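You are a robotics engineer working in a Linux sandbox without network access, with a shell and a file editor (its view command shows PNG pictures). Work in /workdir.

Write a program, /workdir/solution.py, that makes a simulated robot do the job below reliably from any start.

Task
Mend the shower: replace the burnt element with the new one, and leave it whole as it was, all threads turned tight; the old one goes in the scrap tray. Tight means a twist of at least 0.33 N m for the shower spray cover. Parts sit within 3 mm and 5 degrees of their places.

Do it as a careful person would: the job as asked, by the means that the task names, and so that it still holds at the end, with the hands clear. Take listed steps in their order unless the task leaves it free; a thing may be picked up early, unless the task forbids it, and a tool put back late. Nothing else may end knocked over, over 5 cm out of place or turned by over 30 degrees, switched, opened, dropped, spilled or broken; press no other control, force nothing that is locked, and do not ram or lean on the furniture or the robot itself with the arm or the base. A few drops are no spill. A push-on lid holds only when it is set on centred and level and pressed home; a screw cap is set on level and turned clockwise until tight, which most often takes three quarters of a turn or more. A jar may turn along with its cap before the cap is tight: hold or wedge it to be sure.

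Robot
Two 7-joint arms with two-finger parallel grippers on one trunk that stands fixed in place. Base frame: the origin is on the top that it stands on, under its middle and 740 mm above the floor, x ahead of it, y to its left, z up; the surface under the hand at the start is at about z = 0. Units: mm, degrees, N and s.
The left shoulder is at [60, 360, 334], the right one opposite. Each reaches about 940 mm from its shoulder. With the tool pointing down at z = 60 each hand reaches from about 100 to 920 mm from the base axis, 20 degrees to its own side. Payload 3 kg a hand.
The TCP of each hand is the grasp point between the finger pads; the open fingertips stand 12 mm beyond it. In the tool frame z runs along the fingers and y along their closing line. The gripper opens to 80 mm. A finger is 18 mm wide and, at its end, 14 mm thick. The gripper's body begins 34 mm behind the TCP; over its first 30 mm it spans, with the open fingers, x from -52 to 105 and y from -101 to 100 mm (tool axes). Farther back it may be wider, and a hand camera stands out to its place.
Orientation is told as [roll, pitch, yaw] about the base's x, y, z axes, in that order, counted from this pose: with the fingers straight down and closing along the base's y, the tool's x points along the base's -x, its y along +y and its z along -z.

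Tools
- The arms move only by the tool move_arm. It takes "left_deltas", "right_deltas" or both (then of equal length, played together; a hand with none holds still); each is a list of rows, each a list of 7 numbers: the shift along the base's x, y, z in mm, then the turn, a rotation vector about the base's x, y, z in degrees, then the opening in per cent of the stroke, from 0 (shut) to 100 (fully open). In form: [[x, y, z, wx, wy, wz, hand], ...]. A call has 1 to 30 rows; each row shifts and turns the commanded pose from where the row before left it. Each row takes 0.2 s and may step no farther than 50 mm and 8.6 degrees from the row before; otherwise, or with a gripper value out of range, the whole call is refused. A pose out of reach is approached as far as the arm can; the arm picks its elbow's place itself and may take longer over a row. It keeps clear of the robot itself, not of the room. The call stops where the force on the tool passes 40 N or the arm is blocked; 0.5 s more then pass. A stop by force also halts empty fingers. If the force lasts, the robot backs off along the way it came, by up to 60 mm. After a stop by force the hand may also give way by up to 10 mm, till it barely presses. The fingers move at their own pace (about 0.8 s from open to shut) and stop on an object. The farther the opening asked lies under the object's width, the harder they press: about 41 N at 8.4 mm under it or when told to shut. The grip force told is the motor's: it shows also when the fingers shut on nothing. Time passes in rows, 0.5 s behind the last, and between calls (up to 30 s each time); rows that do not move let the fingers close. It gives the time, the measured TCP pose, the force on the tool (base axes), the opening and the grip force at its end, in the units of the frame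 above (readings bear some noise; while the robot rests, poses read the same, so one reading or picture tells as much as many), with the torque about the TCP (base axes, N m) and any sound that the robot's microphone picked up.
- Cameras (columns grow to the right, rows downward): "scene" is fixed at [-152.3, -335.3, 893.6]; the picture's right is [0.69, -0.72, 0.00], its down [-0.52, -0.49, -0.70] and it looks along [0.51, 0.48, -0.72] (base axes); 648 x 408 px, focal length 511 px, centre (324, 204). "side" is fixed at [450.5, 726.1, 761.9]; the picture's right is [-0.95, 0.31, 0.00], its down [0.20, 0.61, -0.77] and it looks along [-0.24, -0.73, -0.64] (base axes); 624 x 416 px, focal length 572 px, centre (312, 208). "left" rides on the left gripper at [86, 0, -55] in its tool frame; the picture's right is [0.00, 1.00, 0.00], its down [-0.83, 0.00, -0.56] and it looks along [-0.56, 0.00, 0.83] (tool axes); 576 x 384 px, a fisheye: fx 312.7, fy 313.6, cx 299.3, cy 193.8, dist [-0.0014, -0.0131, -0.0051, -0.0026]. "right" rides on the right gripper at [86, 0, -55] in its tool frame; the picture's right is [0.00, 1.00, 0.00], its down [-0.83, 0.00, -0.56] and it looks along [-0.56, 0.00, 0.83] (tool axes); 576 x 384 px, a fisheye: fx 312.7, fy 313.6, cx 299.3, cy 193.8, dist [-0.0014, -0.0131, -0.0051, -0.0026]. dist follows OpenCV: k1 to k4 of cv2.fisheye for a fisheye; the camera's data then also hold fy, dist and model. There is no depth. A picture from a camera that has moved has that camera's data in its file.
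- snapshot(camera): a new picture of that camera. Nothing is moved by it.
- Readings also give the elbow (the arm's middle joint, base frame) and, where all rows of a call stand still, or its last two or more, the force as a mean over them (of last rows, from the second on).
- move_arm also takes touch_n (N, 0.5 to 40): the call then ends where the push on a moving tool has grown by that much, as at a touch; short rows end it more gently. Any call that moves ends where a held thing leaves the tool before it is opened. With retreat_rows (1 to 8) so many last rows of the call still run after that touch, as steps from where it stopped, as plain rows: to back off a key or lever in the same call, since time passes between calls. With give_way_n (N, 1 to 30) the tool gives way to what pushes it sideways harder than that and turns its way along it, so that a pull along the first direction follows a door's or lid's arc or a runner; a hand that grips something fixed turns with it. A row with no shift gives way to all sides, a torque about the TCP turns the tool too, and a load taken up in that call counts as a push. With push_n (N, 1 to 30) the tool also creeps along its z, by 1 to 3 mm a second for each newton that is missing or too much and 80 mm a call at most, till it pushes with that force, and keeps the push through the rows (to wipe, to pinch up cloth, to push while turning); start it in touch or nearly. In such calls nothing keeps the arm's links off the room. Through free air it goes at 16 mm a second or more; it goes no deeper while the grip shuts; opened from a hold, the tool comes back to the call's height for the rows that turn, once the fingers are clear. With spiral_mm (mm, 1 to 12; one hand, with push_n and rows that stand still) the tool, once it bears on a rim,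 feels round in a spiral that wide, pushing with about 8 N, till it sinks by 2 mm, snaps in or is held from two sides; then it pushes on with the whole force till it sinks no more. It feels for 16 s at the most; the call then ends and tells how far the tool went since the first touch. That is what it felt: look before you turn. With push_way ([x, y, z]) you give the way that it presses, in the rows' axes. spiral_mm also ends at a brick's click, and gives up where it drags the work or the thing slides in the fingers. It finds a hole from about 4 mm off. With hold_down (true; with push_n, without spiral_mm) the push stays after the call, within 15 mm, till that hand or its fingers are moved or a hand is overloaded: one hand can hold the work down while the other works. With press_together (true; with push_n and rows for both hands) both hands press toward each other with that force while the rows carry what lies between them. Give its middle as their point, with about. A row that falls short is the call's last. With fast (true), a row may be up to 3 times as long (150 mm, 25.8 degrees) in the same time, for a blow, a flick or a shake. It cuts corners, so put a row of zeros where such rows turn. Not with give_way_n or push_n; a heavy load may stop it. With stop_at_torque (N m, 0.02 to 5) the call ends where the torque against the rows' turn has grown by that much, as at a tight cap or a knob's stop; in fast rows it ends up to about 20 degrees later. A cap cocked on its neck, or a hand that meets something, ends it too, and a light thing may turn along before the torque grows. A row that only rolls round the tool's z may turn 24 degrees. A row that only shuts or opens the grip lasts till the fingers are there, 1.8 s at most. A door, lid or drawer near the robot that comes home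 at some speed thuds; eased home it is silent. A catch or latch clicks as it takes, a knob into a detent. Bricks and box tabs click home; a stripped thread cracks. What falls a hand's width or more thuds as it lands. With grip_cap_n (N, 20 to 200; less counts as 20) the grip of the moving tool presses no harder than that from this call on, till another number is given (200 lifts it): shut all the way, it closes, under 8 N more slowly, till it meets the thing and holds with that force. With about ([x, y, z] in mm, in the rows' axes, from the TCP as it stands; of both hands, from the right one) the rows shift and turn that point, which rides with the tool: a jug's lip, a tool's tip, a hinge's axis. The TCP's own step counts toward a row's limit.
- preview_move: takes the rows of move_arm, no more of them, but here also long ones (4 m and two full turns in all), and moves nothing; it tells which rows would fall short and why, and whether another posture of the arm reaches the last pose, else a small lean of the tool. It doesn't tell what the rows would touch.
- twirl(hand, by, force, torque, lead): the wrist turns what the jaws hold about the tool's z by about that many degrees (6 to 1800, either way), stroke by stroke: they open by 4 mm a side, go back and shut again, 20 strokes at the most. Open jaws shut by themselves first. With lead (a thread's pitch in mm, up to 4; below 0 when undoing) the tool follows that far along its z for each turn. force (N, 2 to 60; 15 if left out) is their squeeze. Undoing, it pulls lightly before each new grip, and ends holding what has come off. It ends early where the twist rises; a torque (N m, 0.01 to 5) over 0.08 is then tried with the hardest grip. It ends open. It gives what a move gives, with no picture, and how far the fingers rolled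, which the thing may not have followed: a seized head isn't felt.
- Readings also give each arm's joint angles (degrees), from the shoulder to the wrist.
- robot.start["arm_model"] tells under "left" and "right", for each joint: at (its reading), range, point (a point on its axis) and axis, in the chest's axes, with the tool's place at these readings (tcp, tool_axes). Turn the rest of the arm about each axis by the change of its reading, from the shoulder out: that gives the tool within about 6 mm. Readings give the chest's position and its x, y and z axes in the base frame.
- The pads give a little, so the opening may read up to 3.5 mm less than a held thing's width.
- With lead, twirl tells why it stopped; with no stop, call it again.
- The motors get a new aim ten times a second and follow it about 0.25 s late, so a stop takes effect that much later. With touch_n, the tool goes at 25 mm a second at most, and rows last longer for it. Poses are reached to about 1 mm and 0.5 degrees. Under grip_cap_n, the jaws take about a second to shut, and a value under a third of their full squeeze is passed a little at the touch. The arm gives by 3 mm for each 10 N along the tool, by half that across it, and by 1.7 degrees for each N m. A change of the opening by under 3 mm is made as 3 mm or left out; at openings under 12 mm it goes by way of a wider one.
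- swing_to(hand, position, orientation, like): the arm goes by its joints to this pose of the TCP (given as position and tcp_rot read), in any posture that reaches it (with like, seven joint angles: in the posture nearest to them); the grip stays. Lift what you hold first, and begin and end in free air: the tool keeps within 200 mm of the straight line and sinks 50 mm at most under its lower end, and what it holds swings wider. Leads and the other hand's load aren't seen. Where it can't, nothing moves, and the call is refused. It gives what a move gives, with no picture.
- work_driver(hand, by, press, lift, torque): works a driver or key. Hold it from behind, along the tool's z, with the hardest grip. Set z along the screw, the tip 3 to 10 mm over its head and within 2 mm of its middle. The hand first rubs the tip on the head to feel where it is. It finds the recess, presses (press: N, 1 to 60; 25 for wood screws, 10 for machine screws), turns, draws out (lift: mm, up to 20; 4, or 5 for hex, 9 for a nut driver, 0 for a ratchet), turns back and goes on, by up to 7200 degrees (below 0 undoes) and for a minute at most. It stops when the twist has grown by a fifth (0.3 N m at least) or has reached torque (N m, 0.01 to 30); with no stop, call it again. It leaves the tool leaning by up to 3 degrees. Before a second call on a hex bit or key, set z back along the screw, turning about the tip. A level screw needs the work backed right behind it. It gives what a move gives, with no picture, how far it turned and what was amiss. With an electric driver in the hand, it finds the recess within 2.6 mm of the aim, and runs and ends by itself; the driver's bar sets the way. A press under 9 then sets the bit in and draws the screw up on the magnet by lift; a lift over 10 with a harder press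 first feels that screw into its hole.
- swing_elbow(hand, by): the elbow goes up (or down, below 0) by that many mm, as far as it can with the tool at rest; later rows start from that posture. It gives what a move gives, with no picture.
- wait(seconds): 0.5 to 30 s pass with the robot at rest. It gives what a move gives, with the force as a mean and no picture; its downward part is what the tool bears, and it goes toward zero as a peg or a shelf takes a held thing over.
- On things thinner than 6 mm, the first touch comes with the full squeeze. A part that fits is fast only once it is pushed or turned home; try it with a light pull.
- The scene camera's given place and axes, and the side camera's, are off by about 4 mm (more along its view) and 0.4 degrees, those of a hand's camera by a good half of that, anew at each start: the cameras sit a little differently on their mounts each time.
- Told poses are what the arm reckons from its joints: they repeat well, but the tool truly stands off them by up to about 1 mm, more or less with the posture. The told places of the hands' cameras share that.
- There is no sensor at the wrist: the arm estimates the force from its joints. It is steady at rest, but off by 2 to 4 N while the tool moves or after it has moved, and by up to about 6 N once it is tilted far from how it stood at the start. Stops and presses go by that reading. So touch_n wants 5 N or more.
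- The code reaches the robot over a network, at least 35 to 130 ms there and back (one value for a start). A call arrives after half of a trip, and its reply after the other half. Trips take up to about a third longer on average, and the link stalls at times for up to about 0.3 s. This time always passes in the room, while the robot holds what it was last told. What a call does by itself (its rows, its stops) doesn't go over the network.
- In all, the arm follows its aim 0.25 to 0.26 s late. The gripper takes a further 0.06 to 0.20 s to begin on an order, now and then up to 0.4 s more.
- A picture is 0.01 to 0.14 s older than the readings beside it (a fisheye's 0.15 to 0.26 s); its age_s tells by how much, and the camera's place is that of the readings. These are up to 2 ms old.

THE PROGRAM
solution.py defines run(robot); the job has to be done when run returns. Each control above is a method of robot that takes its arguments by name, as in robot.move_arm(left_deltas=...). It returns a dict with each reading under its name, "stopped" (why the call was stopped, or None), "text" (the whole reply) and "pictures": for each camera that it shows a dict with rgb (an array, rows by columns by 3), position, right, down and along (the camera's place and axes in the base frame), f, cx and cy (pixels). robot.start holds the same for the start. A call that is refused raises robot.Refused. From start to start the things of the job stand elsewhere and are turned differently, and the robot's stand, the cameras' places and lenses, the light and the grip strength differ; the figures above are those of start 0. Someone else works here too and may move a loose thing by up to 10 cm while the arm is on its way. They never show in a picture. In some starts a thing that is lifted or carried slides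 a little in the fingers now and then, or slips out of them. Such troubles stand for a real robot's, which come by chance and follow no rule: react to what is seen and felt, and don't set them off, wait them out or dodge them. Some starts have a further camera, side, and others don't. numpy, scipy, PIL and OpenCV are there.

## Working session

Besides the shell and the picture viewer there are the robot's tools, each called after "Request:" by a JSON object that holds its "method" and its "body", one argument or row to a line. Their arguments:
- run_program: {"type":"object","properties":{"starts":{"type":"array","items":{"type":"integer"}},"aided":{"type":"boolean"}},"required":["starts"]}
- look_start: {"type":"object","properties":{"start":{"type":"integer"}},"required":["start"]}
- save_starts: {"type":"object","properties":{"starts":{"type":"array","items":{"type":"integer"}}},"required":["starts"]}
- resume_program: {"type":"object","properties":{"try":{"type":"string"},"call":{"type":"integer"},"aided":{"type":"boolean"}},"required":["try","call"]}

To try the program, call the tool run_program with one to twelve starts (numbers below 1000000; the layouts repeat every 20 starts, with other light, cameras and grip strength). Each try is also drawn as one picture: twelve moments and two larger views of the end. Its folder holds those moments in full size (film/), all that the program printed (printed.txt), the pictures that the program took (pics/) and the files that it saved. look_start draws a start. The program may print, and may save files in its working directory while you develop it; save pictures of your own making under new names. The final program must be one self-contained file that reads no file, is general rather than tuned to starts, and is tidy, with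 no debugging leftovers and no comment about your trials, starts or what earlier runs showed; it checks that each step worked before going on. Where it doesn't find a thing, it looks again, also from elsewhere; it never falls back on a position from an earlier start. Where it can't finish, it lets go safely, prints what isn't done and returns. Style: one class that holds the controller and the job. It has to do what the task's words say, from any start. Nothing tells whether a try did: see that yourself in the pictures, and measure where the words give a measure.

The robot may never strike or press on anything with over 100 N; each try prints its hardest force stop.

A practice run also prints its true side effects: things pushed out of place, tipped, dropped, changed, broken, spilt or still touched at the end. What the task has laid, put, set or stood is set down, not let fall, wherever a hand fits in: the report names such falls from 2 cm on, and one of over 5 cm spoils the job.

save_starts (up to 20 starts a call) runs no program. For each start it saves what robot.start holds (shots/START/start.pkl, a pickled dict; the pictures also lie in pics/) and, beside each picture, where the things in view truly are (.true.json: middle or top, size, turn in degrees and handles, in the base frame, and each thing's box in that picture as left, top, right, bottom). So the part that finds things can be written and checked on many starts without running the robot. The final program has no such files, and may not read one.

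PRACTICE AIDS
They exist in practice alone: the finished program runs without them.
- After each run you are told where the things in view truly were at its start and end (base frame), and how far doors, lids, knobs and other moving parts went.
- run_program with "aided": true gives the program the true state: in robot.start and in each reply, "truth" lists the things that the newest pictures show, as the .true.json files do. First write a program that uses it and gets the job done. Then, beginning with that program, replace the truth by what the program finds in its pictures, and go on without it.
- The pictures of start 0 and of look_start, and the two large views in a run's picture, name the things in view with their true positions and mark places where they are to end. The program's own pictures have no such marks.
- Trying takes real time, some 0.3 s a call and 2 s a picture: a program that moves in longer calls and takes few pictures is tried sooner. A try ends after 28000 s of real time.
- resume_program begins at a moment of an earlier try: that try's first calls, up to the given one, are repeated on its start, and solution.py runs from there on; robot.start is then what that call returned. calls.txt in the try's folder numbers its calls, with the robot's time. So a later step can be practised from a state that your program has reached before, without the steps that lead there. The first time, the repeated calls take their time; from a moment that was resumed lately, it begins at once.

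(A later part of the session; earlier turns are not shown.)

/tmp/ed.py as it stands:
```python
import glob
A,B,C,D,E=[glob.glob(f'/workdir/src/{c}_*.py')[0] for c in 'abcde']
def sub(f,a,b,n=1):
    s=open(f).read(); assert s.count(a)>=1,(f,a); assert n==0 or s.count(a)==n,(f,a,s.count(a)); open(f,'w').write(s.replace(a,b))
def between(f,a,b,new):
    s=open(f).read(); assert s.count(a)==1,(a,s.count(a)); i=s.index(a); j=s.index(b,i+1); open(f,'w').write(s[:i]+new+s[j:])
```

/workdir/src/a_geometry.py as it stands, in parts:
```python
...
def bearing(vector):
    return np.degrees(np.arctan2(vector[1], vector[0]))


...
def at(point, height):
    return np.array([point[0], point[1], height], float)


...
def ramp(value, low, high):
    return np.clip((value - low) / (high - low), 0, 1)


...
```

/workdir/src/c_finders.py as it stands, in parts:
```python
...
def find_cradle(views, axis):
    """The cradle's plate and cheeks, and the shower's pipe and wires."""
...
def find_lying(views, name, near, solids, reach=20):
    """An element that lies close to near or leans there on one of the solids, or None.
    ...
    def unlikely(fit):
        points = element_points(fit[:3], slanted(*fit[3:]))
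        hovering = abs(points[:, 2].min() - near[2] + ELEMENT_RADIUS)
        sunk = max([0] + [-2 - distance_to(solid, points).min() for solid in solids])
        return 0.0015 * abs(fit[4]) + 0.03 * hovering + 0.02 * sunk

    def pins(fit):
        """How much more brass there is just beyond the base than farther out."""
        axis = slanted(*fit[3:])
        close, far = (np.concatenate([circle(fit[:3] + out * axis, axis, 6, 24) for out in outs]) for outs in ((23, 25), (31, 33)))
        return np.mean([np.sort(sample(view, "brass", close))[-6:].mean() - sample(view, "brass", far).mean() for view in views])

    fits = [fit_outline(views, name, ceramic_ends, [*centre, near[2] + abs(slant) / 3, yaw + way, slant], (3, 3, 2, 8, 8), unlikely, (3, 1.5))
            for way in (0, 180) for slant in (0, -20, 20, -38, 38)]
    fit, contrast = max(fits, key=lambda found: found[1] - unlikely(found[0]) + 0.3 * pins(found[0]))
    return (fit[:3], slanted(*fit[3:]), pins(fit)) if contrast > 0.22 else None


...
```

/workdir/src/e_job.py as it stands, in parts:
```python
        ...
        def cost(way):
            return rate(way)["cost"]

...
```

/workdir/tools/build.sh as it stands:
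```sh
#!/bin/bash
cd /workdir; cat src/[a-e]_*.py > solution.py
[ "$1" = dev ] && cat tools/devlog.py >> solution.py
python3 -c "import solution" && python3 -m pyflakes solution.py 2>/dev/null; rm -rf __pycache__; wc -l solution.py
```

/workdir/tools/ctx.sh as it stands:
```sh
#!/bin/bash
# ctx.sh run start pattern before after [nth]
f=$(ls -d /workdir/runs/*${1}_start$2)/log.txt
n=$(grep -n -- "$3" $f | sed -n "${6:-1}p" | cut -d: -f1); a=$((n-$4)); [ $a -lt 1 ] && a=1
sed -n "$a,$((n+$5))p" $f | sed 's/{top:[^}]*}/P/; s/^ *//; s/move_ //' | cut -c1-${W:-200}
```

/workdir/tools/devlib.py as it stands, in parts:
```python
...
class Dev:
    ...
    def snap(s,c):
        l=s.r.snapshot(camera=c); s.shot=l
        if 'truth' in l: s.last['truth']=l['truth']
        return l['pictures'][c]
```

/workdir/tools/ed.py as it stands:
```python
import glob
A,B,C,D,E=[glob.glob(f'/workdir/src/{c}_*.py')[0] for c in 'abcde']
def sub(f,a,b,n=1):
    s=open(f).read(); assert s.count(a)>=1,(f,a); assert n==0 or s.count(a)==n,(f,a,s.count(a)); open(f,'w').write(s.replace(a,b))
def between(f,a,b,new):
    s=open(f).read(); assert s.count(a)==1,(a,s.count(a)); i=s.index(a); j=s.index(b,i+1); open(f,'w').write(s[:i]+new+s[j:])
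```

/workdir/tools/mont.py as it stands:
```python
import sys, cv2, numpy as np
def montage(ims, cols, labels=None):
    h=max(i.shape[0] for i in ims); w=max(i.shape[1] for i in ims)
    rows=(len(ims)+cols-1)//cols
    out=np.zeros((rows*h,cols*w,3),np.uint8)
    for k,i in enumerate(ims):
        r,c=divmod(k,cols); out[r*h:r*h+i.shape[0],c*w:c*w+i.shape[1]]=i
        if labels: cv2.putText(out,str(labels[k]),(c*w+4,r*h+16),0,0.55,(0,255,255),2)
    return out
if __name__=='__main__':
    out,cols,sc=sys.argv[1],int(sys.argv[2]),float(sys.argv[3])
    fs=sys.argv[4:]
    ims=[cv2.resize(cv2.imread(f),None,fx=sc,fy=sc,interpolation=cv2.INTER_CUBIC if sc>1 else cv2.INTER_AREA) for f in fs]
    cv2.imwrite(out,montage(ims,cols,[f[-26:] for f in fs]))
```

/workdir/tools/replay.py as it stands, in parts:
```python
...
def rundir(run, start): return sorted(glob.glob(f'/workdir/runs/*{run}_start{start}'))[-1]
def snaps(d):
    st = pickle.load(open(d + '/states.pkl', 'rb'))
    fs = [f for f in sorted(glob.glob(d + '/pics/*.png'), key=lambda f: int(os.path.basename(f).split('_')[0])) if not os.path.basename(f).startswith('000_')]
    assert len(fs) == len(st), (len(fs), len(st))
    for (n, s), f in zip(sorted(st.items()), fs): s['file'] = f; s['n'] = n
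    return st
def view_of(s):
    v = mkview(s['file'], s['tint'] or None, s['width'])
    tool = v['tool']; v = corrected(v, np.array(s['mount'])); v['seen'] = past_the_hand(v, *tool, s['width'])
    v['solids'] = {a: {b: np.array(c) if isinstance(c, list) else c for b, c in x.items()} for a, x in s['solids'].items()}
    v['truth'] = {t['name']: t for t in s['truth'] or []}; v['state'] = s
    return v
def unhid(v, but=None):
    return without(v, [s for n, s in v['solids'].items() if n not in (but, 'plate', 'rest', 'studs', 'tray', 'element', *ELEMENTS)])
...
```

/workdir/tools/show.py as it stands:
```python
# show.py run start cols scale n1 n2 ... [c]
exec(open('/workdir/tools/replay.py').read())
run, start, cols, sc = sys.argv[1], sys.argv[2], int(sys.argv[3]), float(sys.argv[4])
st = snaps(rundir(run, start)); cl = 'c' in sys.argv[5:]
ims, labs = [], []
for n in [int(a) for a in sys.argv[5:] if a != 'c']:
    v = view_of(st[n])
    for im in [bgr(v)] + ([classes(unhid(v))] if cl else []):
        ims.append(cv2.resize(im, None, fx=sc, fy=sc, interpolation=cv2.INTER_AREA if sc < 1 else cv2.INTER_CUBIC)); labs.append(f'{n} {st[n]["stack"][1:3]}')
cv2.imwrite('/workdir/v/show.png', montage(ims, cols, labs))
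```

View /workdir/v/show.png

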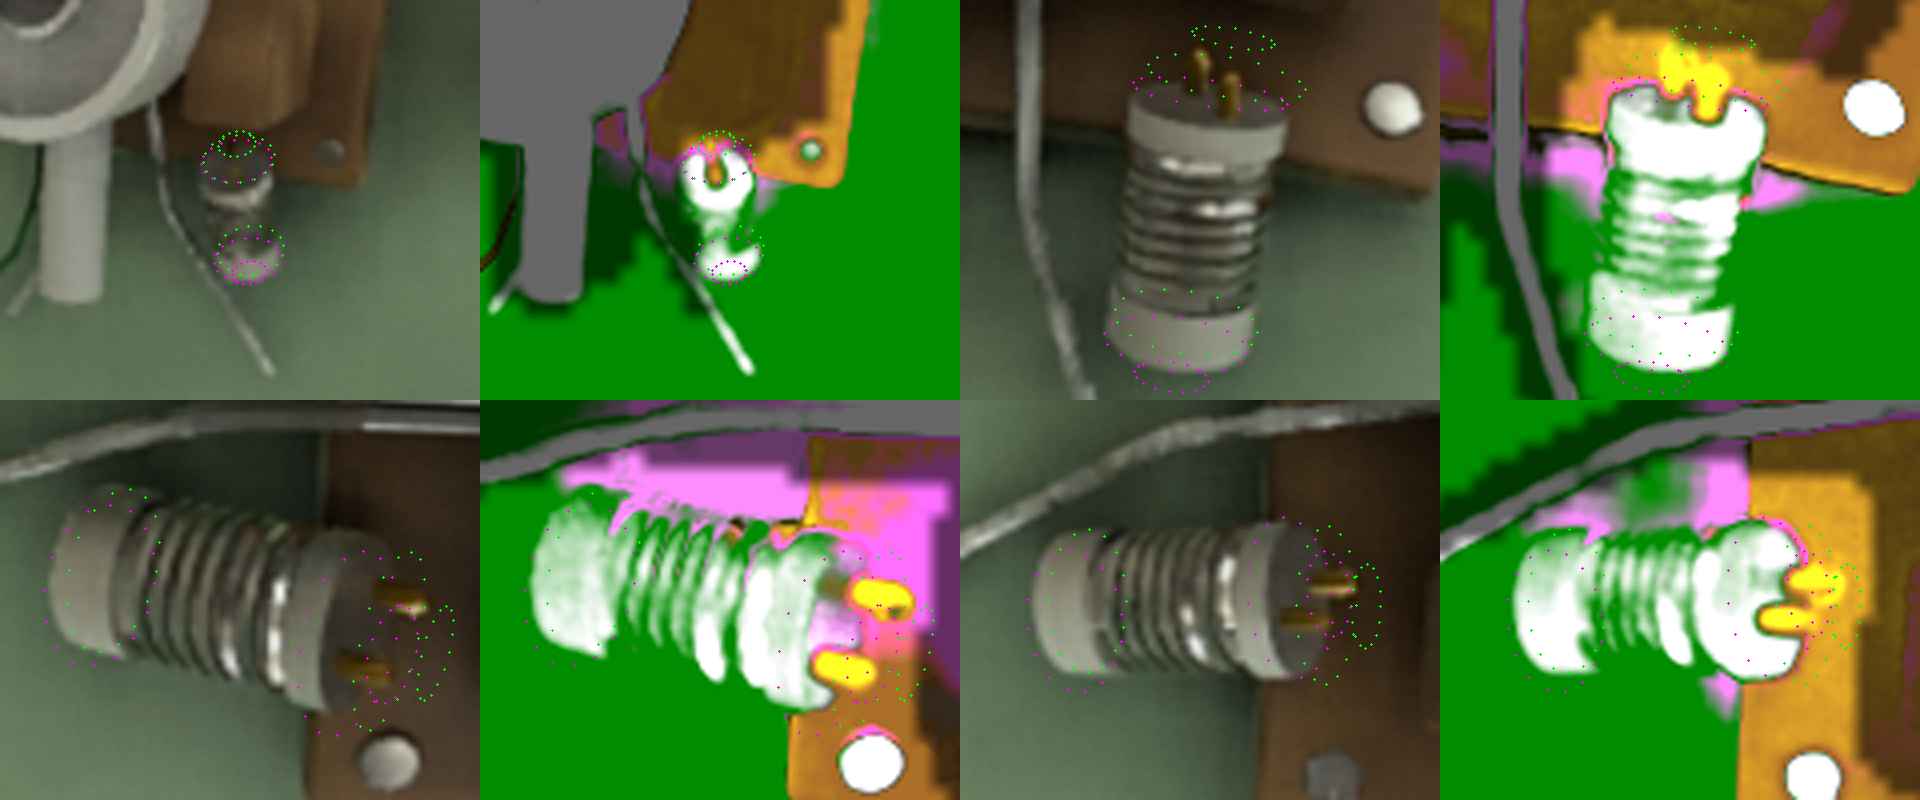

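```bash
cd /workdir; cat > /tmp/t.py <<'E'
exec(open('tools/replay.py').read())
st=snaps(rundir('029',57)); ims=[]
ov=[view_of(st[n]) for n in sorted(st)[:2]]
def prep(n):
    v=view_of(st[n]); v['solids'].update(find_cradle(ov,v['solids']['stack']['centre'])); return unhid(v)
_fo=fit_outline
def fit_outline(views,name,shape,start,steps,cost,bands):
    r=_fo(views,name,shape,start,steps,cost,bands); print('   ',np.array(start).round(),r[0].round(1),round(r[1],2),round(cost(r[0]),2)); return r
for a,b in ((246,250),(254,258)):
    V=[prep(n) for n in (a,b)]; so=V[0]['solids']; T=V[0]['truth']['new element']
    r=find_lying(V,'pale',at(T['centre'],11.5),[so['plate'],so['rest']]); print(r)
E
timeout 500 python3 /tmp/t.py
```

```text
    [ 356. -156.   12.   15.    0.] [ 355.9 -158.    14.1   19.1    7.7] 0.29 0.08
    [ 356. -156.   18.   15.  -20.] [ 352.9 -153.5   18.7    2.4  -23.3] 0.43 0.04
    [ 356. -156.   18.   15.   20.] [ 355.8 -158.3   16.6   19.1   15.6] 0.23 0.07
    [ 356. -156.   24.   15.  -38.] [ 356.8 -157.6   24.6   27.2  -52.1] 0.26 0.08
    [ 356. -156.   24.   15.   38.] [ 354.2 -155.1   22.5   17.2   43.8] 0.27 0.08
    [ 356. -156.   12.  195.    0.] [ 356.  -157.9   12.8  200.     3.7] 0.21 0.07
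    [ 356. -156.   18.  195.  -20.] [ 356.5 -157.9   13.1  200.3   -4.5] 0.27 0.12
    [ 356. -156.   18.  195.   20.] [ 356.7 -153.4   19.   180.6   24.8] 0.31 0.04
    [ 356. -156.   24.  195.  -38.] [ 355.7 -154.9   25.1  199.1  -54.8] 0.26 0.1
    [ 356. -156.   24.  195.   38.] [ 355.8 -157.8   22.8  207.    46.9] 0.23 0.07
(array([ 352.87, -153.48,   18.68]), array([ 0.92,  0.04, -0.4 ]), np.float32(0.0))
    [ 355. -146.   12.  165.    0.] [ 354.7 -148.8   12.3  166.4    2.3] 0.21 0.1
    [ 355. -146.   18.  165.  -20.] [ 357.6 -148.2   16.1  167.   -14. ] 0.18 0.11
    [ 355. -146.   18.  165.   20.] [ 353.9 -148.2   17.2  161.9   17.7] 0.17 0.03
    [ 355. -146.   24.  165.  -38.] [ 361.2 -148.    19.8  166.7  -27.9] 0.17 0.06
    [ 355. -146.   24.  165.   38.] [ 353.7 -150.8   21.5  188.4   36.8] 0.25 0.06
    [ 355. -146.   12.  345.    0.] [ 355.4 -145.8   12.1  353.4    1.7] 0.19 0.06
    [ 355. -146.   18.  345.  -20.] [ 353.3 -152.3   17.8  360.   -20. ] 0.33 0.03
    [ 355. -146.   18.  345.   20.] [ 353.6 -147.4   16.4  351.    15. ] 0.23 0.09
    [ 355. -146.   24.  345.  -38.] [ 353.3 -152.3   17.8  360.1  -20.1] 0.33 0.03
    [ 355. -146.   24.  345.   38.] [ 352.7 -152.5   22.1  358.3   40.6] 0.2 0.06
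(array([ 353.72, -150.84,   21.49]), array([-0.79, -0.12,  0.6 ]), np.float32(0.71939725))
```

```bash
cd /workdir; python3 - <<'E'
exec(open('/workdir/tools/ed.py').read())
sub(C,'found[1] - unlikely(found[0]) + 0.3 * pins(found[0]))','found[1] - unlikely(found[0]) + 0.25 * ramp(pins(found[0]), 0.1, 0.4))')
E
cat > tools/t_lying.py <<'E'
exec(open('/workdir/tools/replay.py').read())
import re
run=sys.argv[1]
for s in sys.argv[2:]:
    d=rundir(run,s); st=snaps(d); ov=[view_of(st[n]) for n in sorted(st)[:2]]
    log=open(d+'/log.txt').read()
    ns=[n for n,x in sorted(st.items()) if x['stack'][1:3]==['views_of','locate_element'] or x['stack'][:3]==['look','views_of','locate_element']]
    done=0
    for a,b in zip(ns,ns[1:]):
        if not re.search(rf'#{b} snap.*\n(.*T .*\n)?.*\n.*find_lying\(\(<view>, <view>\), pale',log): continue
        def prep(n):
            v=view_of(st[n]); v['solids'].update(find_cradle(ov,v['solids']['stack']['centre'])); return unhid(v)
        V=[prep(n) for n in (a,b)]; so=V[0]['solids']; T=V[1]['truth'].get('new element')
        if not T: continue
        r=find_lying(V,'pale',at(T['centre'],11.5),[so[k] for k in ('plate','rest') if k in so])
        print(s,a,b,T['centre'],T['tilt'],r and ((r[0]+3*r[1]-T['centre']).round(1),round(bearing(r[1])),round(np.degrees(np.arcsin(r[1][2]))),round(float(r[2]),2)),flush=True)
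        done+=1
        if done>=(6 if s in('57',) else 2): break
E
(timeout 550 python3 tools/t_lying.py 029 57 40 42 45 46 > /tmp/a.txt 2>&1 & timeout 550 python3 tools/t_lying.py 029 47 50 52 53 54 55 56 > /tmp/b.txt 2>&1; wait); cat /tmp/a.txt /tmp/b.txt
```

```text
57 250 254 [350.0, -152.0, 21.0] 119 (array([ 5.5, -1.6, -1.7]), -179, 21, 0.65)
57 258 262 [350.0, -152.0, 21.0] 119 (array([ 4. , -1.4, -0.5]), 178, 25, 0.77)
57 289 293 [346.0, -158.0, 23.0] 130 (array([ 0.2, -1.1,  1.9]), -163, 46, 0.69)
57 297 301 [346.0, -158.0, 23.0] 130 (array([-0.1, -0.3,  1.7]), -163, 45, 0.73)
57 324 328 [346.0, -158.0, 23.0] 130 (array([ 0.5, -1.4,  1.6]), -164, 44, 0.71)
57 332 336 [346.0, -158.0, 23.0] 130 (array([ 0.3, -0.6,  1.5]), -164, 44, 0.74)
40 167 171 [339.0, -185.0, 12.0] 90 (array([-0.2, -1.2, -0.5]), 69, 0, 0.75)
40 175 179 [339.0, -185.0, 12.0] 90 (array([-0.3, -0.8, -0.5]), 69, 0, 0.79)
42 167 171 [202.0, -95.0, 12.0] 90 (array([ 1.2,  1.4, -0.5]), -44, 0, 0.77)
42 175 179 [202.0, -95.0, 12.0] 90 (array([ 0.9,  1.4, -0.5]), -44, 0, 0.81)
45 180 184 [279.0, 14.0, 11.0] 90 (array([ 0.3, -1.7,  0.5]), -179, 0, 0.79)
45 190 194 [279.0, 14.0, 11.0] 90 (array([0.1, 0.2, 0.5]), -179, 0, 0.65)
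46 173 177 [227.0, -140.0, 19.0] 112 (array([-0.2, -0.5,  0.8]), 119, 23, 0.86)
47 180 184 [242.0, 114.0, 11.0] 90 (array([-0.6,  0.2,  0.5]), 0, 0, 0.96)
47 190 194 [242.0, 114.0, 11.0] 90 (array([-0.6, -1. ,  0.4]), 0, 0, 0.98)
50 174 178 [239.0, -138.0, 12.0] 90 (array([ 0.8,  0.8, -0.3]), 121, 1, 0.68)
50 182 186 [239.0, -138.0, 12.0] 90 (array([ 1. ,  0.7, -0.5]), 122, 0, 0.8)
52 272 276 [56.0, -147.0, 12.0] 90 (array([ 0.6,  0.2, -0.5]), 124, 0, 0.62)
52 300 304 [56.0, -147.0, 12.0] 90 (array([ 0.6,  0. , -0.5]), 124, 0, 0.6)
53 178 182 [348.0, -38.0, 12.0] 90 (array([-0.9,  0.9, -0.5]), -72, 0, 0.64)
53 189 193 [348.0, -38.0, 12.0] 90 (array([ 0.1,  0.1, -0.5]), -72, 0, 0.68)
54 174 178 [128.0, -46.0, 12.0] 90 (array([-0.1,  1. , -0.5]), -43, 0, 0.55)
54 184 188 [128.0, -46.0, 12.0] 90 (array([0.3, 0.1, 0.2]), -45, -2, 0.65)
55 173 177 [169.0, -82.0, 12.0] 90 (array([-0.2, -0.4, -0.5]), -134, 0, 0.69)
55 184 188 [169.0, -82.0, 12.0] 90 (array([-0.1, -0.2, -0.5]), -133, 0, 0.62)
56 175 179 [306.0, -141.0, 12.0] 90 (array([ 1.5,  0.7, -0.5]), -79, 0, 0.84)
```

```bash
cd /workdir; tools/build.sh dev
```

```text
1620 solution.py
```

Request:
{"method": "run_program", "body": {
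  "starts": [67,73,77,65,72,78,62,74],
  "aided": true
}}

```text
start 67: the program ran to its end; ended at 779 s after 525 calls; force stops 0; side effects: none; picture: runs/033_start67/film.png
truly, at the start (base frame, mm): new element middle [242.0, 114.0, 11.0], turned 90.0 degrees; shower spray cover middle [275.0, 0.0, 121.0], turned -90.0 degrees; scrap top [260.0, 185.0, 4.0], turned -90.0 degrees; electric shower leaflet middle [566.0, -8.0, 133.0], turned -89.0 degrees
truly, at the end (base frame, mm): new element middle [275.0, 0.0, 110.0], turned -88.0 degrees; shower spray cover middle [275.0, 0.0, 121.0], turned -47.0 degrees; burnt element middle [266.0, 189.0, 16.0], turned 111.0 degrees; scrap top [262.0, 188.0, 4.0], turned -90.0 degrees
Setback: the cover slipped out of the right hand
Setback: the cover is no longer where it was seen
The shower is mended.
t 778.6 calls 525

start 73: the program ran to its end; ended at 783 s after 489 calls; force stops 1, the hardest at 43 N; side effects: none; picture: runs/033_start73/film.png
truly, at the start (base frame, mm): new element middle [348.0, -38.0, 12.0], turned 109.0 degrees; shower spray cover middle [275.0, 100.0, 121.0], turned -90.0 degrees; scrap top [260.0, 285.0, 4.0], turned -90.0 degrees; electric shower leaflet middle [541.0, 50.0, 133.0], turned -108.0 degrees; scrap tray middle [260.0, 285.0, 15.0], turned -90.0 degrees
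truly, at the end (base frame, mm): new element middle [275.0, 100.0, 110.0], turned -90.0 degrees; shower spray cover middle [275.0, 100.0, 121.0], turned -54.0 degrees; burnt element middle [269.0, 307.0, 16.0], turned 123.0 degrees; scrap top [260.0, 285.0, 4.0], turned -90.0 degrees
Setback: the right hand was stopped on its way
The shower is mended.
t 783.1 calls 489

start 77: the program ran to its end; ended at 853 s after 548 calls; force stops 0; side effects: none; picture: runs/033_start77/film.png
truly, at the start (base frame, mm): new element middle [350.0, -152.0, 21.0], turned 48.0 degrees; shower spray cover middle [275.0, -200.0, 121.0], turned -90.0 degrees; scrap top [260.0, -15.0, 4.0], turned -90.0 degrees; electric shower leaflet middle [598.0, -330.0, 133.0], turned -109.0 degrees
truly, at the end (base frame, mm): shower spray cover middle [275.0, -200.0, 121.0], turned 171.0 degrees; burnt element middle [269.0, -14.0, 16.0], turned 103.0 degrees; scrap top [260.0, -15.0, 4.0], turned -90.0 degrees; electric shower leaflet middle [598.0, -330.0, 133.0], turned -109.0 degrees
Setback: the chamber slipped out of the left hand
The shower is mended.
t 852.5 calls 548

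start 65: the program ran to its end; ended at 577 s after 529 calls; force stops 0; side effects: none; picture: runs/033_start65/film.png
truly, at the start (base frame, mm): new element middle [279.0, 14.0, 11.0], turned 90.0 degrees; shower spray cover middle [275.0, -100.0, 121.0], turned -90.0 degrees; scrap top [260.0, 85.0, 4.0], turned -90.0 degrees; electric shower leaflet middle [577.0, -40.0, 133.0], turned -70.0 degrees
truly, at the end (base frame, mm): shower strainer middle [441.0, 297.0, 6.0], turned -35.0 degrees; new element middle [389.0, -178.0, 12.0], turned -165.0 degrees; blue heating chamber middle [541.0, 359.0, 28.0], turned -25.0 degrees; shower spray cover middle [480.0, 480.0, 34.0], turned -114.0 degrees; burnt element middle [248.0, 125.0, 16.0], turned -74.0 degrees; scrap top [255.0, 88.0, 4.0], turned -92.0 degrees; electric shower leaflet middle [577.0, -40.0, 133.0], turned -70.0 degrees; scrap tray middle [255.0, 88.0, 15.0], turned -92.0 degrees
Setback: the left hand was stopped on its way
Setback: the left hand can't get where it is needed
Setback: the left hand can't get where it is needed
Setback: the left hand can't get where it is needed
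Setback: the left hand can't get where it is needed
Setback: the left hand can't get where it is needed
Setback: the left hand can't get where it is needed
Setback: the left hand can't get where it is needed
Setback: the left hand can't get where it is needed
Not done: plug in the new element; put back the chamber with its seal; put back the strainer; screw on the cover; take the hands clear.
t 576.8 calls 529

start 72: the program ran to its end; ended at 1005 s after 660 calls; force stops 0; side effects: none; picture: runs/033_start72/film.png
truly, at the start (base frame, mm): new element middle [56.0, -147.0, 12.0], turned -57.0 degrees; shower spray cover middle [175.0, 0.0, 121.0], turned -90.0 degrees; scrap top [160.0, 185.0, 4.0], turned -90.0 degrees; electric shower leaflet middle [514.0, -91.0, 133.0], turned -98.0 degrees
truly, at the end (base frame, mm): red shower seal middle [175.0, 0.0, 113.0], turned -89.0 degrees; shower strainer middle [174.0, -1.0, 138.0], turned -91.0 degrees; new element middle [175.0, 0.0, 110.0], turned -89.0 degrees; shower spray cover middle [499.0, -481.0, 34.0], turned -152.0 degrees; burnt element middle [160.0, 195.0, 16.0], turned 117.0 degrees; scrap top [160.0, 185.0, 4.0], turned -90.0 degrees
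Setback: the strainer is no longer where it was seen
Setback: the right hand was stopped on its way
Setback: the right hand was stopped on its way
Setback: the right hand was stopped on its way
Setback: the right hand was stopped on its way
Setback: the right hand was stopped on its way
Setback: the right hand was stopped on its way
Not done: screw on the cover.
t 1005.2 calls 660

start 78: the program ran to its end; ended at 730 s after 467 calls; force stops 0; side effects: none; picture: runs/033_start78/film.png
truly, at the start (base frame, mm): new element middle [261.0, -58.0, 11.0], turned -78.0 degrees; shower spray cover middle [275.0, 50.0, 121.0], turned -90.0 degrees; scrap top [260.0, 235.0, 4.0], turned -90.0 degrees; electric shower leaflet middle [549.0, 165.0, 133.0], turned -74.0 degrees; scrap tray middle [260.0, 235.0, 15.0], turned -90.0 degrees
truly, at the end (base frame, mm): red shower seal middle [275.0, 50.0, 113.0], turned -90.0 degrees; new element middle [275.0, 50.0, 110.0], turned -90.0 degrees; blue heating chamber middle [275.0, 50.0, 113.0], turned -90.0 degrees; shower spray cover middle [275.0, 50.0, 121.0], turned -38.0 degrees; burnt element middle [269.0, 248.0, 16.0], turned 122.0 degrees; scrap top [260.0, 235.0, 4.0], turned -90.0 degrees
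The shower is mended.
t 730.3 calls 467

start 62: the program ran to its end; ended at 823 s after 536 calls; force stops 1, the hardest at 40 N; side effects: none; picture: runs/033_start62/film.png
truly, at the start (base frame, mm): new element middle [202.0, -95.0, 12.0], turned 136.0 degrees; shower spray cover middle [275.0, 0.0, 121.0], turned -90.0 degrees; scrap top [260.0, 185.0, 4.0], turned -90.0 degrees; electric shower leaflet middle [553.0, -60.0, 133.0], turned -107.0 degrees
truly, at the end (base frame, mm): new element middle [275.0, 0.0, 110.0], turned -91.0 degrees; shower spray cover middle [275.0, 0.0, 121.0], turned -37.0 degrees; burnt element middle [267.0, 187.0, 16.0], turned 112.0 degrees; scrap top [260.0, 185.0, 4.0], turned -90.0 degrees
Setback: the chamber is no longer where it was seen
Setback: the chamber is no longer where it was seen
Setback: the strainer is no longer where it was seen
The shower is mended.
t 822.7 calls 536

start 74: the program ran to its end; ended at 788 s after 535 calls; force stops 1, the hardest at 48 N; side effects: none; picture: runs/033_start74/film.png
truly, at the start (base frame, mm): new element middle [128.0, -46.0, 12.0], turned 136.0 degrees; shower spray cover middle [225.0, -50.0, 121.0], turned -90.0 degrees; scrap top [210.0, 135.0, 4.0], turned -90.0 degrees; electric shower leaflet middle [507.0, 57.0, 133.0], turned -108.0 degrees
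truly, at the end (base frame, mm): red shower seal middle [225.0, -50.0, 113.0], turned -92.0 degrees; shower strainer middle [224.0, -51.0, 138.0], turned -90.0 degrees; new element middle [225.0, -50.0, 110.0], turned 90.0 degrees; blue heating chamber middle [225.0, -50.0, 113.0], turned -92.0 degrees; shower spray cover middle [476.0, 479.0, 34.0], turned -91.0 degrees; burnt element middle [220.0, 133.0, 16.0], turned 106.0 degrees
Setback: the cover is no longer where it was seen
Setback: the cover is no longer where it was seen
Setback: the cover is no longer where it was seen
Setback: the cover is no longer where it was seen
Setback: the cover is no longer where it was seen
Setback: the cover is no longer where it was seen
Not done: screw on the cover.
t 787.9 calls 535
```

```bash
cd /workdir; echo "== 65"; W=260 tools/ctx.sh 033 65 '!!' 16 14; echo "== 72"; W=260 tools/ctx.sh 033 72 'stopped on its way' 12 3
```

```text
== 65
#255 l n20  t461 [420.7,-127.6,221.1] [-45.2,76.0,43.8] F[-2.3,2.6,-2.1] w21.5 g43.0 J[148,-97,-91,136,42,-19,34] 
held new element [424.0, -144.0, 223.0] t80
held burnt element [248.0, 125.0, 16.0] t90
#256 r n1  t462 [420.0,-176.5,248.3] [0.1,-10.0,90.0] F[1.0,-0.37,1.87] w80.0 g0.0 J[-13,-24,38,153,33,48,-90] 
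#257 snap right
T new element [424,-144,223] y-174 t80; spray cover [480,480,34] y-114 t0; burnt element [248,125,16] y-74 t90; scrap tray [255,88,15] y-92 t0
find_pins(<view>, [420.4 -162.9 214.8], R(80;-80,0))
find_pair(<view>, <(384, 576)>, [420.4 -162.9 214.8], R(80;-80,0), 10) -> ([4.0 -2.8], 46.27)
find_pins -> ([4.0 -2.8], 46.27)
measure_pins -> ([3.8 0.24 36.0], 46.31)
#258 r n2  t463 [419.9,-187.0,307.2] [0.1,-10.0,90.0] F[1.2,0.7,-0.7] w80.0 g0.1 J[-12,-31,33,149,31,59,-89] 
#260 r n13  t467 [429.8,-589.8,393.9] [-0.3,-0.1,10.1] F[0.9,0.9,1.5] w80.0 g0.1 J[-53,-23,18,132,8,70,-48] 
over_shower(147.50, -44.11, [3.8 0.24 36.0])
#261 l n25  t470 [349.9,-118.4,188.8] [-43.6,14.0,16.4] F[-0.6,1.5,-1.5] w21.5 g43.4 J[164,-40,-102,143,40,-15,25] {'left hand out of reach,approached as far as the arm can': 'row 12 (row 12: joint 1 at its end (1 is at the shoulder); short by 3.0 mm and 3.0 d
held new element [349.0, -133.0, 179.0] t45
held burnt element [248.0, 125.0, 16.0] t90
!! RuntimeError: the left hand was stopped on its way
!! RuntimeError: the left hand was stopped on its way
withdraw()
#262 r n2  t472 [430.1,-589.8,394.1] [-0.3,-0.1,10.1] F[1.75,0.28,-0.04] w80.0 g0.1 J[-53,-23,18,132,8,70,-48] 
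put_down(left)
lay_down(left, <24>)
set_down(left, <3024>, 41.80)
#263 preview 'left hand would fall short: row 2, 3, 4, 5, 6, 7, 8, 9, 10, 11, 12, 13, 14, 15, 16, 17, 18, 19, 20, 21, 22, 23 (row 2: joint 1 at its end (1 is at the shoulder); short by 10.0 mm and 12.0 degrees; ano'
#264 preview 'left hand would fall short: row 2, 3, 4, 5, 6, 7, 8, 9, 10, 11, 12, 13, 14, 15, 16, 17, 18, 19, 20, 21, 22, 23 (row 2: joint 1 at its end (1 is at the shoulder); short by 11.0 mm and 13.0 degrees; ano'
#265 preview 'left hand would fall short: row 2, 3, 4, 5, 6, 7, 8, 9, 10, 11, 12, 13, 14, 15, 16, 17, 18, 19, 20, 21, 22, 23 (row 2: joint 1 at its end (1 is at the shoulder); short by 10.0 mm and 12.0 degrees; ano'
#266 preview 'left hand would fall short: row 2, 3, 4, 5, 6, 7, 8, 9, 10, 11, 12, 13, 14, 15, 16, 17, 18, 19, 20, 21, 22, 23 (row 2: joint 1 at its end (1 is at the shoulder); short by 11.0 mm and 13.0 degrees; ano'
#267 preview 'left hand would fall short: row 2, 3, 4, 5, 6, 7, 8, 9, 10, 11, 12, 13, 14, 15, 16, 17, 18, 19, 20, 21, 22, 23 (row 2: joint 1 at its end (1 is at the shoulder); short by 10.0 mm and 13.0 degrees; ano'
#268 preview 'left hand would fall short: row 2, 3, 4, 5, 6, 7, 8, 9, 10, 11, 12, 13, 14, 17, 18, 19, 20, 21, 22, 23 (row 2: joint 1 at its end (1 is at the shoulder); short by 9.0 mm and 12.0 degrees; another post'
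#269 preview 'left hand would fall short: row 2, 3, 4, 5, 6, 7, 8, 9, 10, 11, 12, 13, 14, 15, 16, 17, 18, 19, 20, 21, 22, 23 (row 2: joint 1 at its end (1 is at the shoulder); short by 11.0 mm and 13.0 degrees; ano'
#270 preview 'left hand would fall short: row 2, 3, 4, 5, 6, 7, 8, 9, 10, 11, 12, 14, 15, 16, 17, 18, 19, 20, 21, 22, 23 (row 2: joint 1 at its end (1 is at the shoulder); short by 10.0 mm and 12.0 degrees; another'
== 72
find_standing(<view>, P, [499.1 -479.8 59.0])
outline ([499.9 -480.2], 0.43)
find_standing -> [499.9 -480.2]
hold_from_above(cover)
grip(right, 57, 40)
#455 r n3 grip_cap_n=40 t720 [499.6,-479.8,58.8] [0.0,0.0,-100.4] F[-2.0,0.42,0.95] w57.7 g30.4 J[51,38,-58,139,63,36,42] 
grip -> True
over_shower(212, -242.60)
#456 r n4  t722 [499.6,-479.6,209.3] [0.0,0.0,-100.4] F[-1.2,1.0,-1.0] w57.7 g30.1 J[82,32,-97,142,43,52,54] 
held shower spray cover [499.0, -480.0, 184.0] t0
#457 r n28  t728 [243.7,-19.2,225.7] [0.0,0.0,90.5] F[-1.3,1.6,-1.3] w57.7 g29.7 J[164,72,-106,150,67,82,-77] {'right hand out of reach,approached as far as the arm can': "row 25 (row 25: the arm would meet the robot's body; short by 9.0 mm and 3.0 degrees)"}
held shower spray cover [244.0, -19.0, 200.0] t0
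!! RuntimeError: the right hand was stopped on its way
!! RuntimeError: the right hand was stopped on its way
!! RuntimeError: the right hand was stopped on its way
withdraw()
```

```bash
cd /workdir; echo "== 74"; W=260 tools/ctx.sh 033 74 '!!' 24 1; echo "== 73"; W=260 tools/ctx.sh 033 73 '!!' 10 1;  echo "== 62"; W=260 tools/ctx.sh 033 62 '!!' 20 1
```

```text
== 74
part_grips(cover, [480.5 479.9 59.0]) -> (([480.5 479.9 59.0], R(-79;0,-0)), ([480.5 479.9 59.0], R(-169;0,-0)))
#398 l n7  t622 [480.5,479.9,106.6] [0.1,0.3,-78.9] F[-0.5,-1.2,-0.5] w79.6 g0.0 J[24,10,-37,149,15,23,-105] 
#399 l n1  t622 [479.7,479.7,86.3] [0.2,0.3,-79.1] F[-0.3,0.6,0.3] w79.6 g0.0 J[21,14,-33,149,21,21,-110] 
approach(left, [480.5 479.9 59.0])
#400 l n7 touch_n=9 t624 [480.1,479.7,58.9] [0.2,0.3,-79.1] F[0.5,0.1,0.5] w79.6 g0.1 J[16,19,-27,147,28,18,-115] 
approach -> True
#401 l n1  t625 [480.2,479.9,58.9] [0.1,-0.1,-79.1] F[0.4,0.4,0.2] w79.6 g0.1 J[16,19,-26,147,28,18,-116] 
#402 l n1  t626 [480.2,479.8,58.9] [0.1,-0.1,-79.1] F[0.29,0.32,0.2] w79.6 g0.0 J[16,19,-26,147,28,18,-116] 
#403 snap left
T strainer [224,-51,138] y-90 t0; new element [225,-50,110] y90 t0; spray cover [481,480,34] y-92 t0; burnt element [220,133,16] y106 t90; scrap tray [210,135,15] y-90 t0
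find_standing(<view>, P, [480.5 479.9 59.0])
outline ([480.3 479.0], 0.40)
find_standing -> [480.3 479.0]
grip(left, 57, 20)
#404 l n3 grip_cap_n=20 t628 [480.1,479.7,58.8] [0.0,-0.1,-79.6] F[0.27,0.8,-0.05] w56.7 g20.5 J[15,19,-26,147,28,18,-116] 
grip -> True
#405 l n2  t630 [480.1,479.7,58.8] [0.0,-0.1,-79.6] F[0.21,0.98,-0.22] w79.6 g0.1 J[15,19,-26,147,28,18,-116] 
#406 l n12  t632 [480.7,479.5,58.8] [0.0,0.0,-169.2] F[0.6,-1.5,0.8] w79.6 g0.1 J[-5,17,-9,148,9,16,-192] 
#407 l n1  t633 [480.3,480.0,58.7] [0.0,0.0,-169.0] F[0.2,-0.6,0.7] w79.6 g0.1 J[-5,17,-9,148,9,16,-192] 
#408 l n1  t634 [480.3,480.0,58.7] [0.0,0.0,-169.0] F[0.11,-0.62,0.61] w79.6 g0.0 J[-5,17,-9,148,9,16,-192] 
#409 snap left
T strainer [224,-51,138] y-90 t0; new element [225,-50,110] y90 t0; spray cover [480,480,34] y-92 t0; burnt element [220,133,16] y106 t90; scrap tray [210,135,15] y-90 t0
find_standing(<view>, P, [480.5 479.9 59.0])
outline ([481.6 479.8], 0.22)
!! RuntimeError: the cover is no longer where it was seen
!! RuntimeError: the cover is no longer where it was seen
== 73
sits -> True
attempt -> True
attempt(<bound method _wrap.<locals>.g of <<run_path>.ShowerRepair object at 0x7f5d4228d7f0>>, 6)
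screw_on_cover()
put_back(cover)
sits(cover, False) -> False
pick_part(cover)
locate_part(cover)
views_of(right, [499.8 -479.2 67.0], 150, slant=20)
#393 r n20  t621 [512.4,-243.9,273.1] [-3.4,0.8,110.4] F[0.8,1.2,-0.6] w80.0 g0.1 J[129,24,-116,140,28,51,-117] {'stopped': 'stopped in row 15 (right hand): the force on the tool passed its limit at 43 N (the readings are from after the stop); the commanded po
!! RuntimeError: the right hand was stopped on its way
!! RuntimeError: the right hand was stopped on its way
== 62
#294 r n7 touch_n=9 t483 [421.8,-341.2,46.7] [0.2,-0.2,107.7] F[0.8,0.2,1.7] w80.1 g0.1 J[2,12,1,161,0,7,-105] 
approach -> True
#295 r n1  t484 [421.3,-341.1,46.8] [-0.2,0.4,107.7] F[1.1,-0.3,1.7] w80.1 g0.1 J[4,12,-1,161,-1,6,-104] 
#296 r n1  t485 [421.5,-341.1,46.8] [-0.2,0.4,107.7] F[1.09,-0.29,1.68] w80.1 g0.0 J[4,12,-1,161,-1,6,-104] 
#297 snap right
T red seal [421,-340,28] y-146 t0; strainer [361,-540,6] y180 t0; new element [275,0,110] y-91 t0; blue heating chamber [421,-340,28] y-146 t0; spray cover [480,-481,34] y109 t0; burnt element [267,187,16] y112 t90
find_standing(<view>, P, [421.6 -340.9 47.0])
outline ([420.9 -340.3], 0.55)
find_standing -> [420.9 -340.3]
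grip(right, 43.50, 20)
#298 r n3 grip_cap_n=20 t488 [421.5,-341.0,46.7] [-0.2,0.4,107.7] F[1.14,-0.31,1.72] w42.3 g19.7 J[4,12,-1,161,-1,6,-104] 
grip -> True
#299 r n2  t489 [421.4,-341.1,46.6] [-0.2,0.4,107.7] F[1.08,-0.36,1.67] w80.1 g0.1 J[4,12,-1,161,-1,6,-104] 
#300 r n12  t492 [421.9,-341.1,46.9] [0.3,-0.4,17.4] F[1.1,-1.1,1.2] w80.1 g0.0 J[21,13,-12,160,24,7,-32] 
#301 r n1  t493 [421.9,-341.1,46.9] [0.3,-0.4,17.6] F[1.12,-1.07,1.2] w80.1 g0.0 J[21,13,-12,160,24,7,-33] 
#302 snap right
T red seal [439,-337,28] y-154 t0; strainer [361,-540,6] y180 t0; new element [275,0,110] y-91 t0; blue heating chamber [439,-337,28] y-154 t0; spray cover [480,-481,34] y109 t0; burnt element [267,187,16] y112 t90
find_standing(<view>, P, [421.6 -340.9 47.0])
outline ([439.7 -337.2], 0.71)
find_standing -> [439.7 -337.2]
!! RuntimeError: the chamber is no longer where it was seen
!! RuntimeError: the chamber is no longer where it was seen
```

```bash
cd /workdir; grep -l "swing_" exp/*.py tools/*.py; cat tools/joints.py; cat tools/kin.py | head -40; for s in 62 74 73; do echo == $s; W=420 tools/ctx.sh 033 $s 'passed its limit' 3 0; done
```

```text
exp/e16.py
import sys,re,glob,numpy as np
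for s in sys.argv[2:]:
    L=open(glob.glob(f'/workdir/runs/*{sys.argv[1]}_start{s}')[0]+'/log.txt').read().split('\n'); ctx=''; out=[]; last={}
    for l in L:
        m=re.match(r'\s*(\w+)\(',l)
        if m and m.group(1) in 'pass_element measure_pins lay_down views_of pick_element over_shower withdraw park pick_part plug_in_element'.split(): ctx=m.group(1)
        m=re.search(r'#(\d+) \w+ ([lr]) .* J\[([^\]]*)\]',l)
        if m:
            J=np.array(eval(m.group(3))); h=m.group(2); bad=abs(J[0])>95 or abs(J[2])>95 or J[5]<3 or J[6]<-204 or J[6]>114
            if bad!=last.get(h,False): out.append(f'#{m.group(1)}{h} {ctx} {J.tolist() if bad else "ok"}'.replace(', ',','))
            last[h]=bad
    print(s,'; '.join(out[:10]))
import numpy as np, pickle
from scipy.spatial.transform import Rotation as Rot
for i in (0,1,7,17):
    d=pickle.load(open(f'/workdir/shots/{i}/start.pkl','rb'))
    for h in ('left','right'):
        m=d['arm_model'][h]
        # take the model back to zero angles
        P=np.array(m['point']);A=np.array(m['axis']);q=np.array(m['at']);tcp=np.array(m['tcp']);T=np.array(m['tool_axes'])
        for j in range(7):
            R=Rot.from_rotvec(-A[j]/np.linalg.norm(A[j])*q[j],degrees=True).as_matrix()
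            P[j+1:]=(P[j+1:]-P[j])@R.T+P[j]; A[j+1:]=A[j+1:]@R.T; tcp=R@(tcp-P[j])+P[j]; T=T@R.T
        print(i,h,np.round(P,1).tolist(),np.round(A,2).tolist(),tcp.round(1),T.round(2).tolist())
== 62
press -> (9.32, False)
#107 r n1  t168 [360.6,-539.8,14.3] [-0.1,0.0,14.1] F[-0.5,-0.4,4.8] w47.4 g18.7 J[-28,19,0,161,11,0,-53] 
touch_down -> 14.20
#108 r n2  t169 [360.4,-539.7,14.4] [0.0,0.0,14.1] F[-1.09,-0.11,7.0] w79.6 g0.0 J[-28,19,0,161,11,0,-53] {'stopped': 'stopped in row 1 (right hand): the force on the tool passed its limit at 40 N (the readings are from after the stop); the commanded pose is now the measured one','stopped in row 1 (right hand)': 'the force on the tool passed its limit at 40 N (the readings are from after the stop); the commanded pose
== 74
held blue heating chamber [225.0, -51.0, 114.0] t0
#332 l n3  t540 [225.5,-53.0,131.2] [0.0,-0.4,-83.1] F[-2.39,1.92,23.61] w43.2 g20.3 J[84,5,-15,148,3,27,-17] 
held blue heating chamber [225.0, -51.0, 114.0] t0
#333 l n3  t541 [225.4,-52.8,129.6] [0.0,-0.3,-83.0] F[0.3,-0.2,1.7] w43.4 g19.7 J[84,5,-15,148,3,26,-17] {'stopped': 'stopped in row 2 (left hand): the force on the tool passed its limit at 48 N (the readings are from after the stop); the commanded pose is now the measured one','heard': 'snap','stopped in row 2 (left hand)': 'the force on the tool passed its limit at 48 N (the readings are from after the stop); the 
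== 73
pick_part(cover)
locate_part(cover)
views_of(right, [499.8 -479.2 67.0], 150, slant=20)
#393 r n20  t621 [512.4,-243.9,273.1] [-3.4,0.8,110.4] F[0.8,1.2,-0.6] w80.0 g0.1 J[129,24,-116,140,28,51,-117] {'stopped': 'stopped in row 15 (right hand): the force on the tool passed its limit at 43 N (the readings are from after the stop); the commanded pose is now the measured one','stopped in row 15 (right hand)': 'the force on the tool passed its limit at 43 N (the readings are from after the stop); the comman
```

```bash
cd /workdir; python3 tools/show.py 033 74 2 1.2 403 409 c
```

```text
(no output)
```

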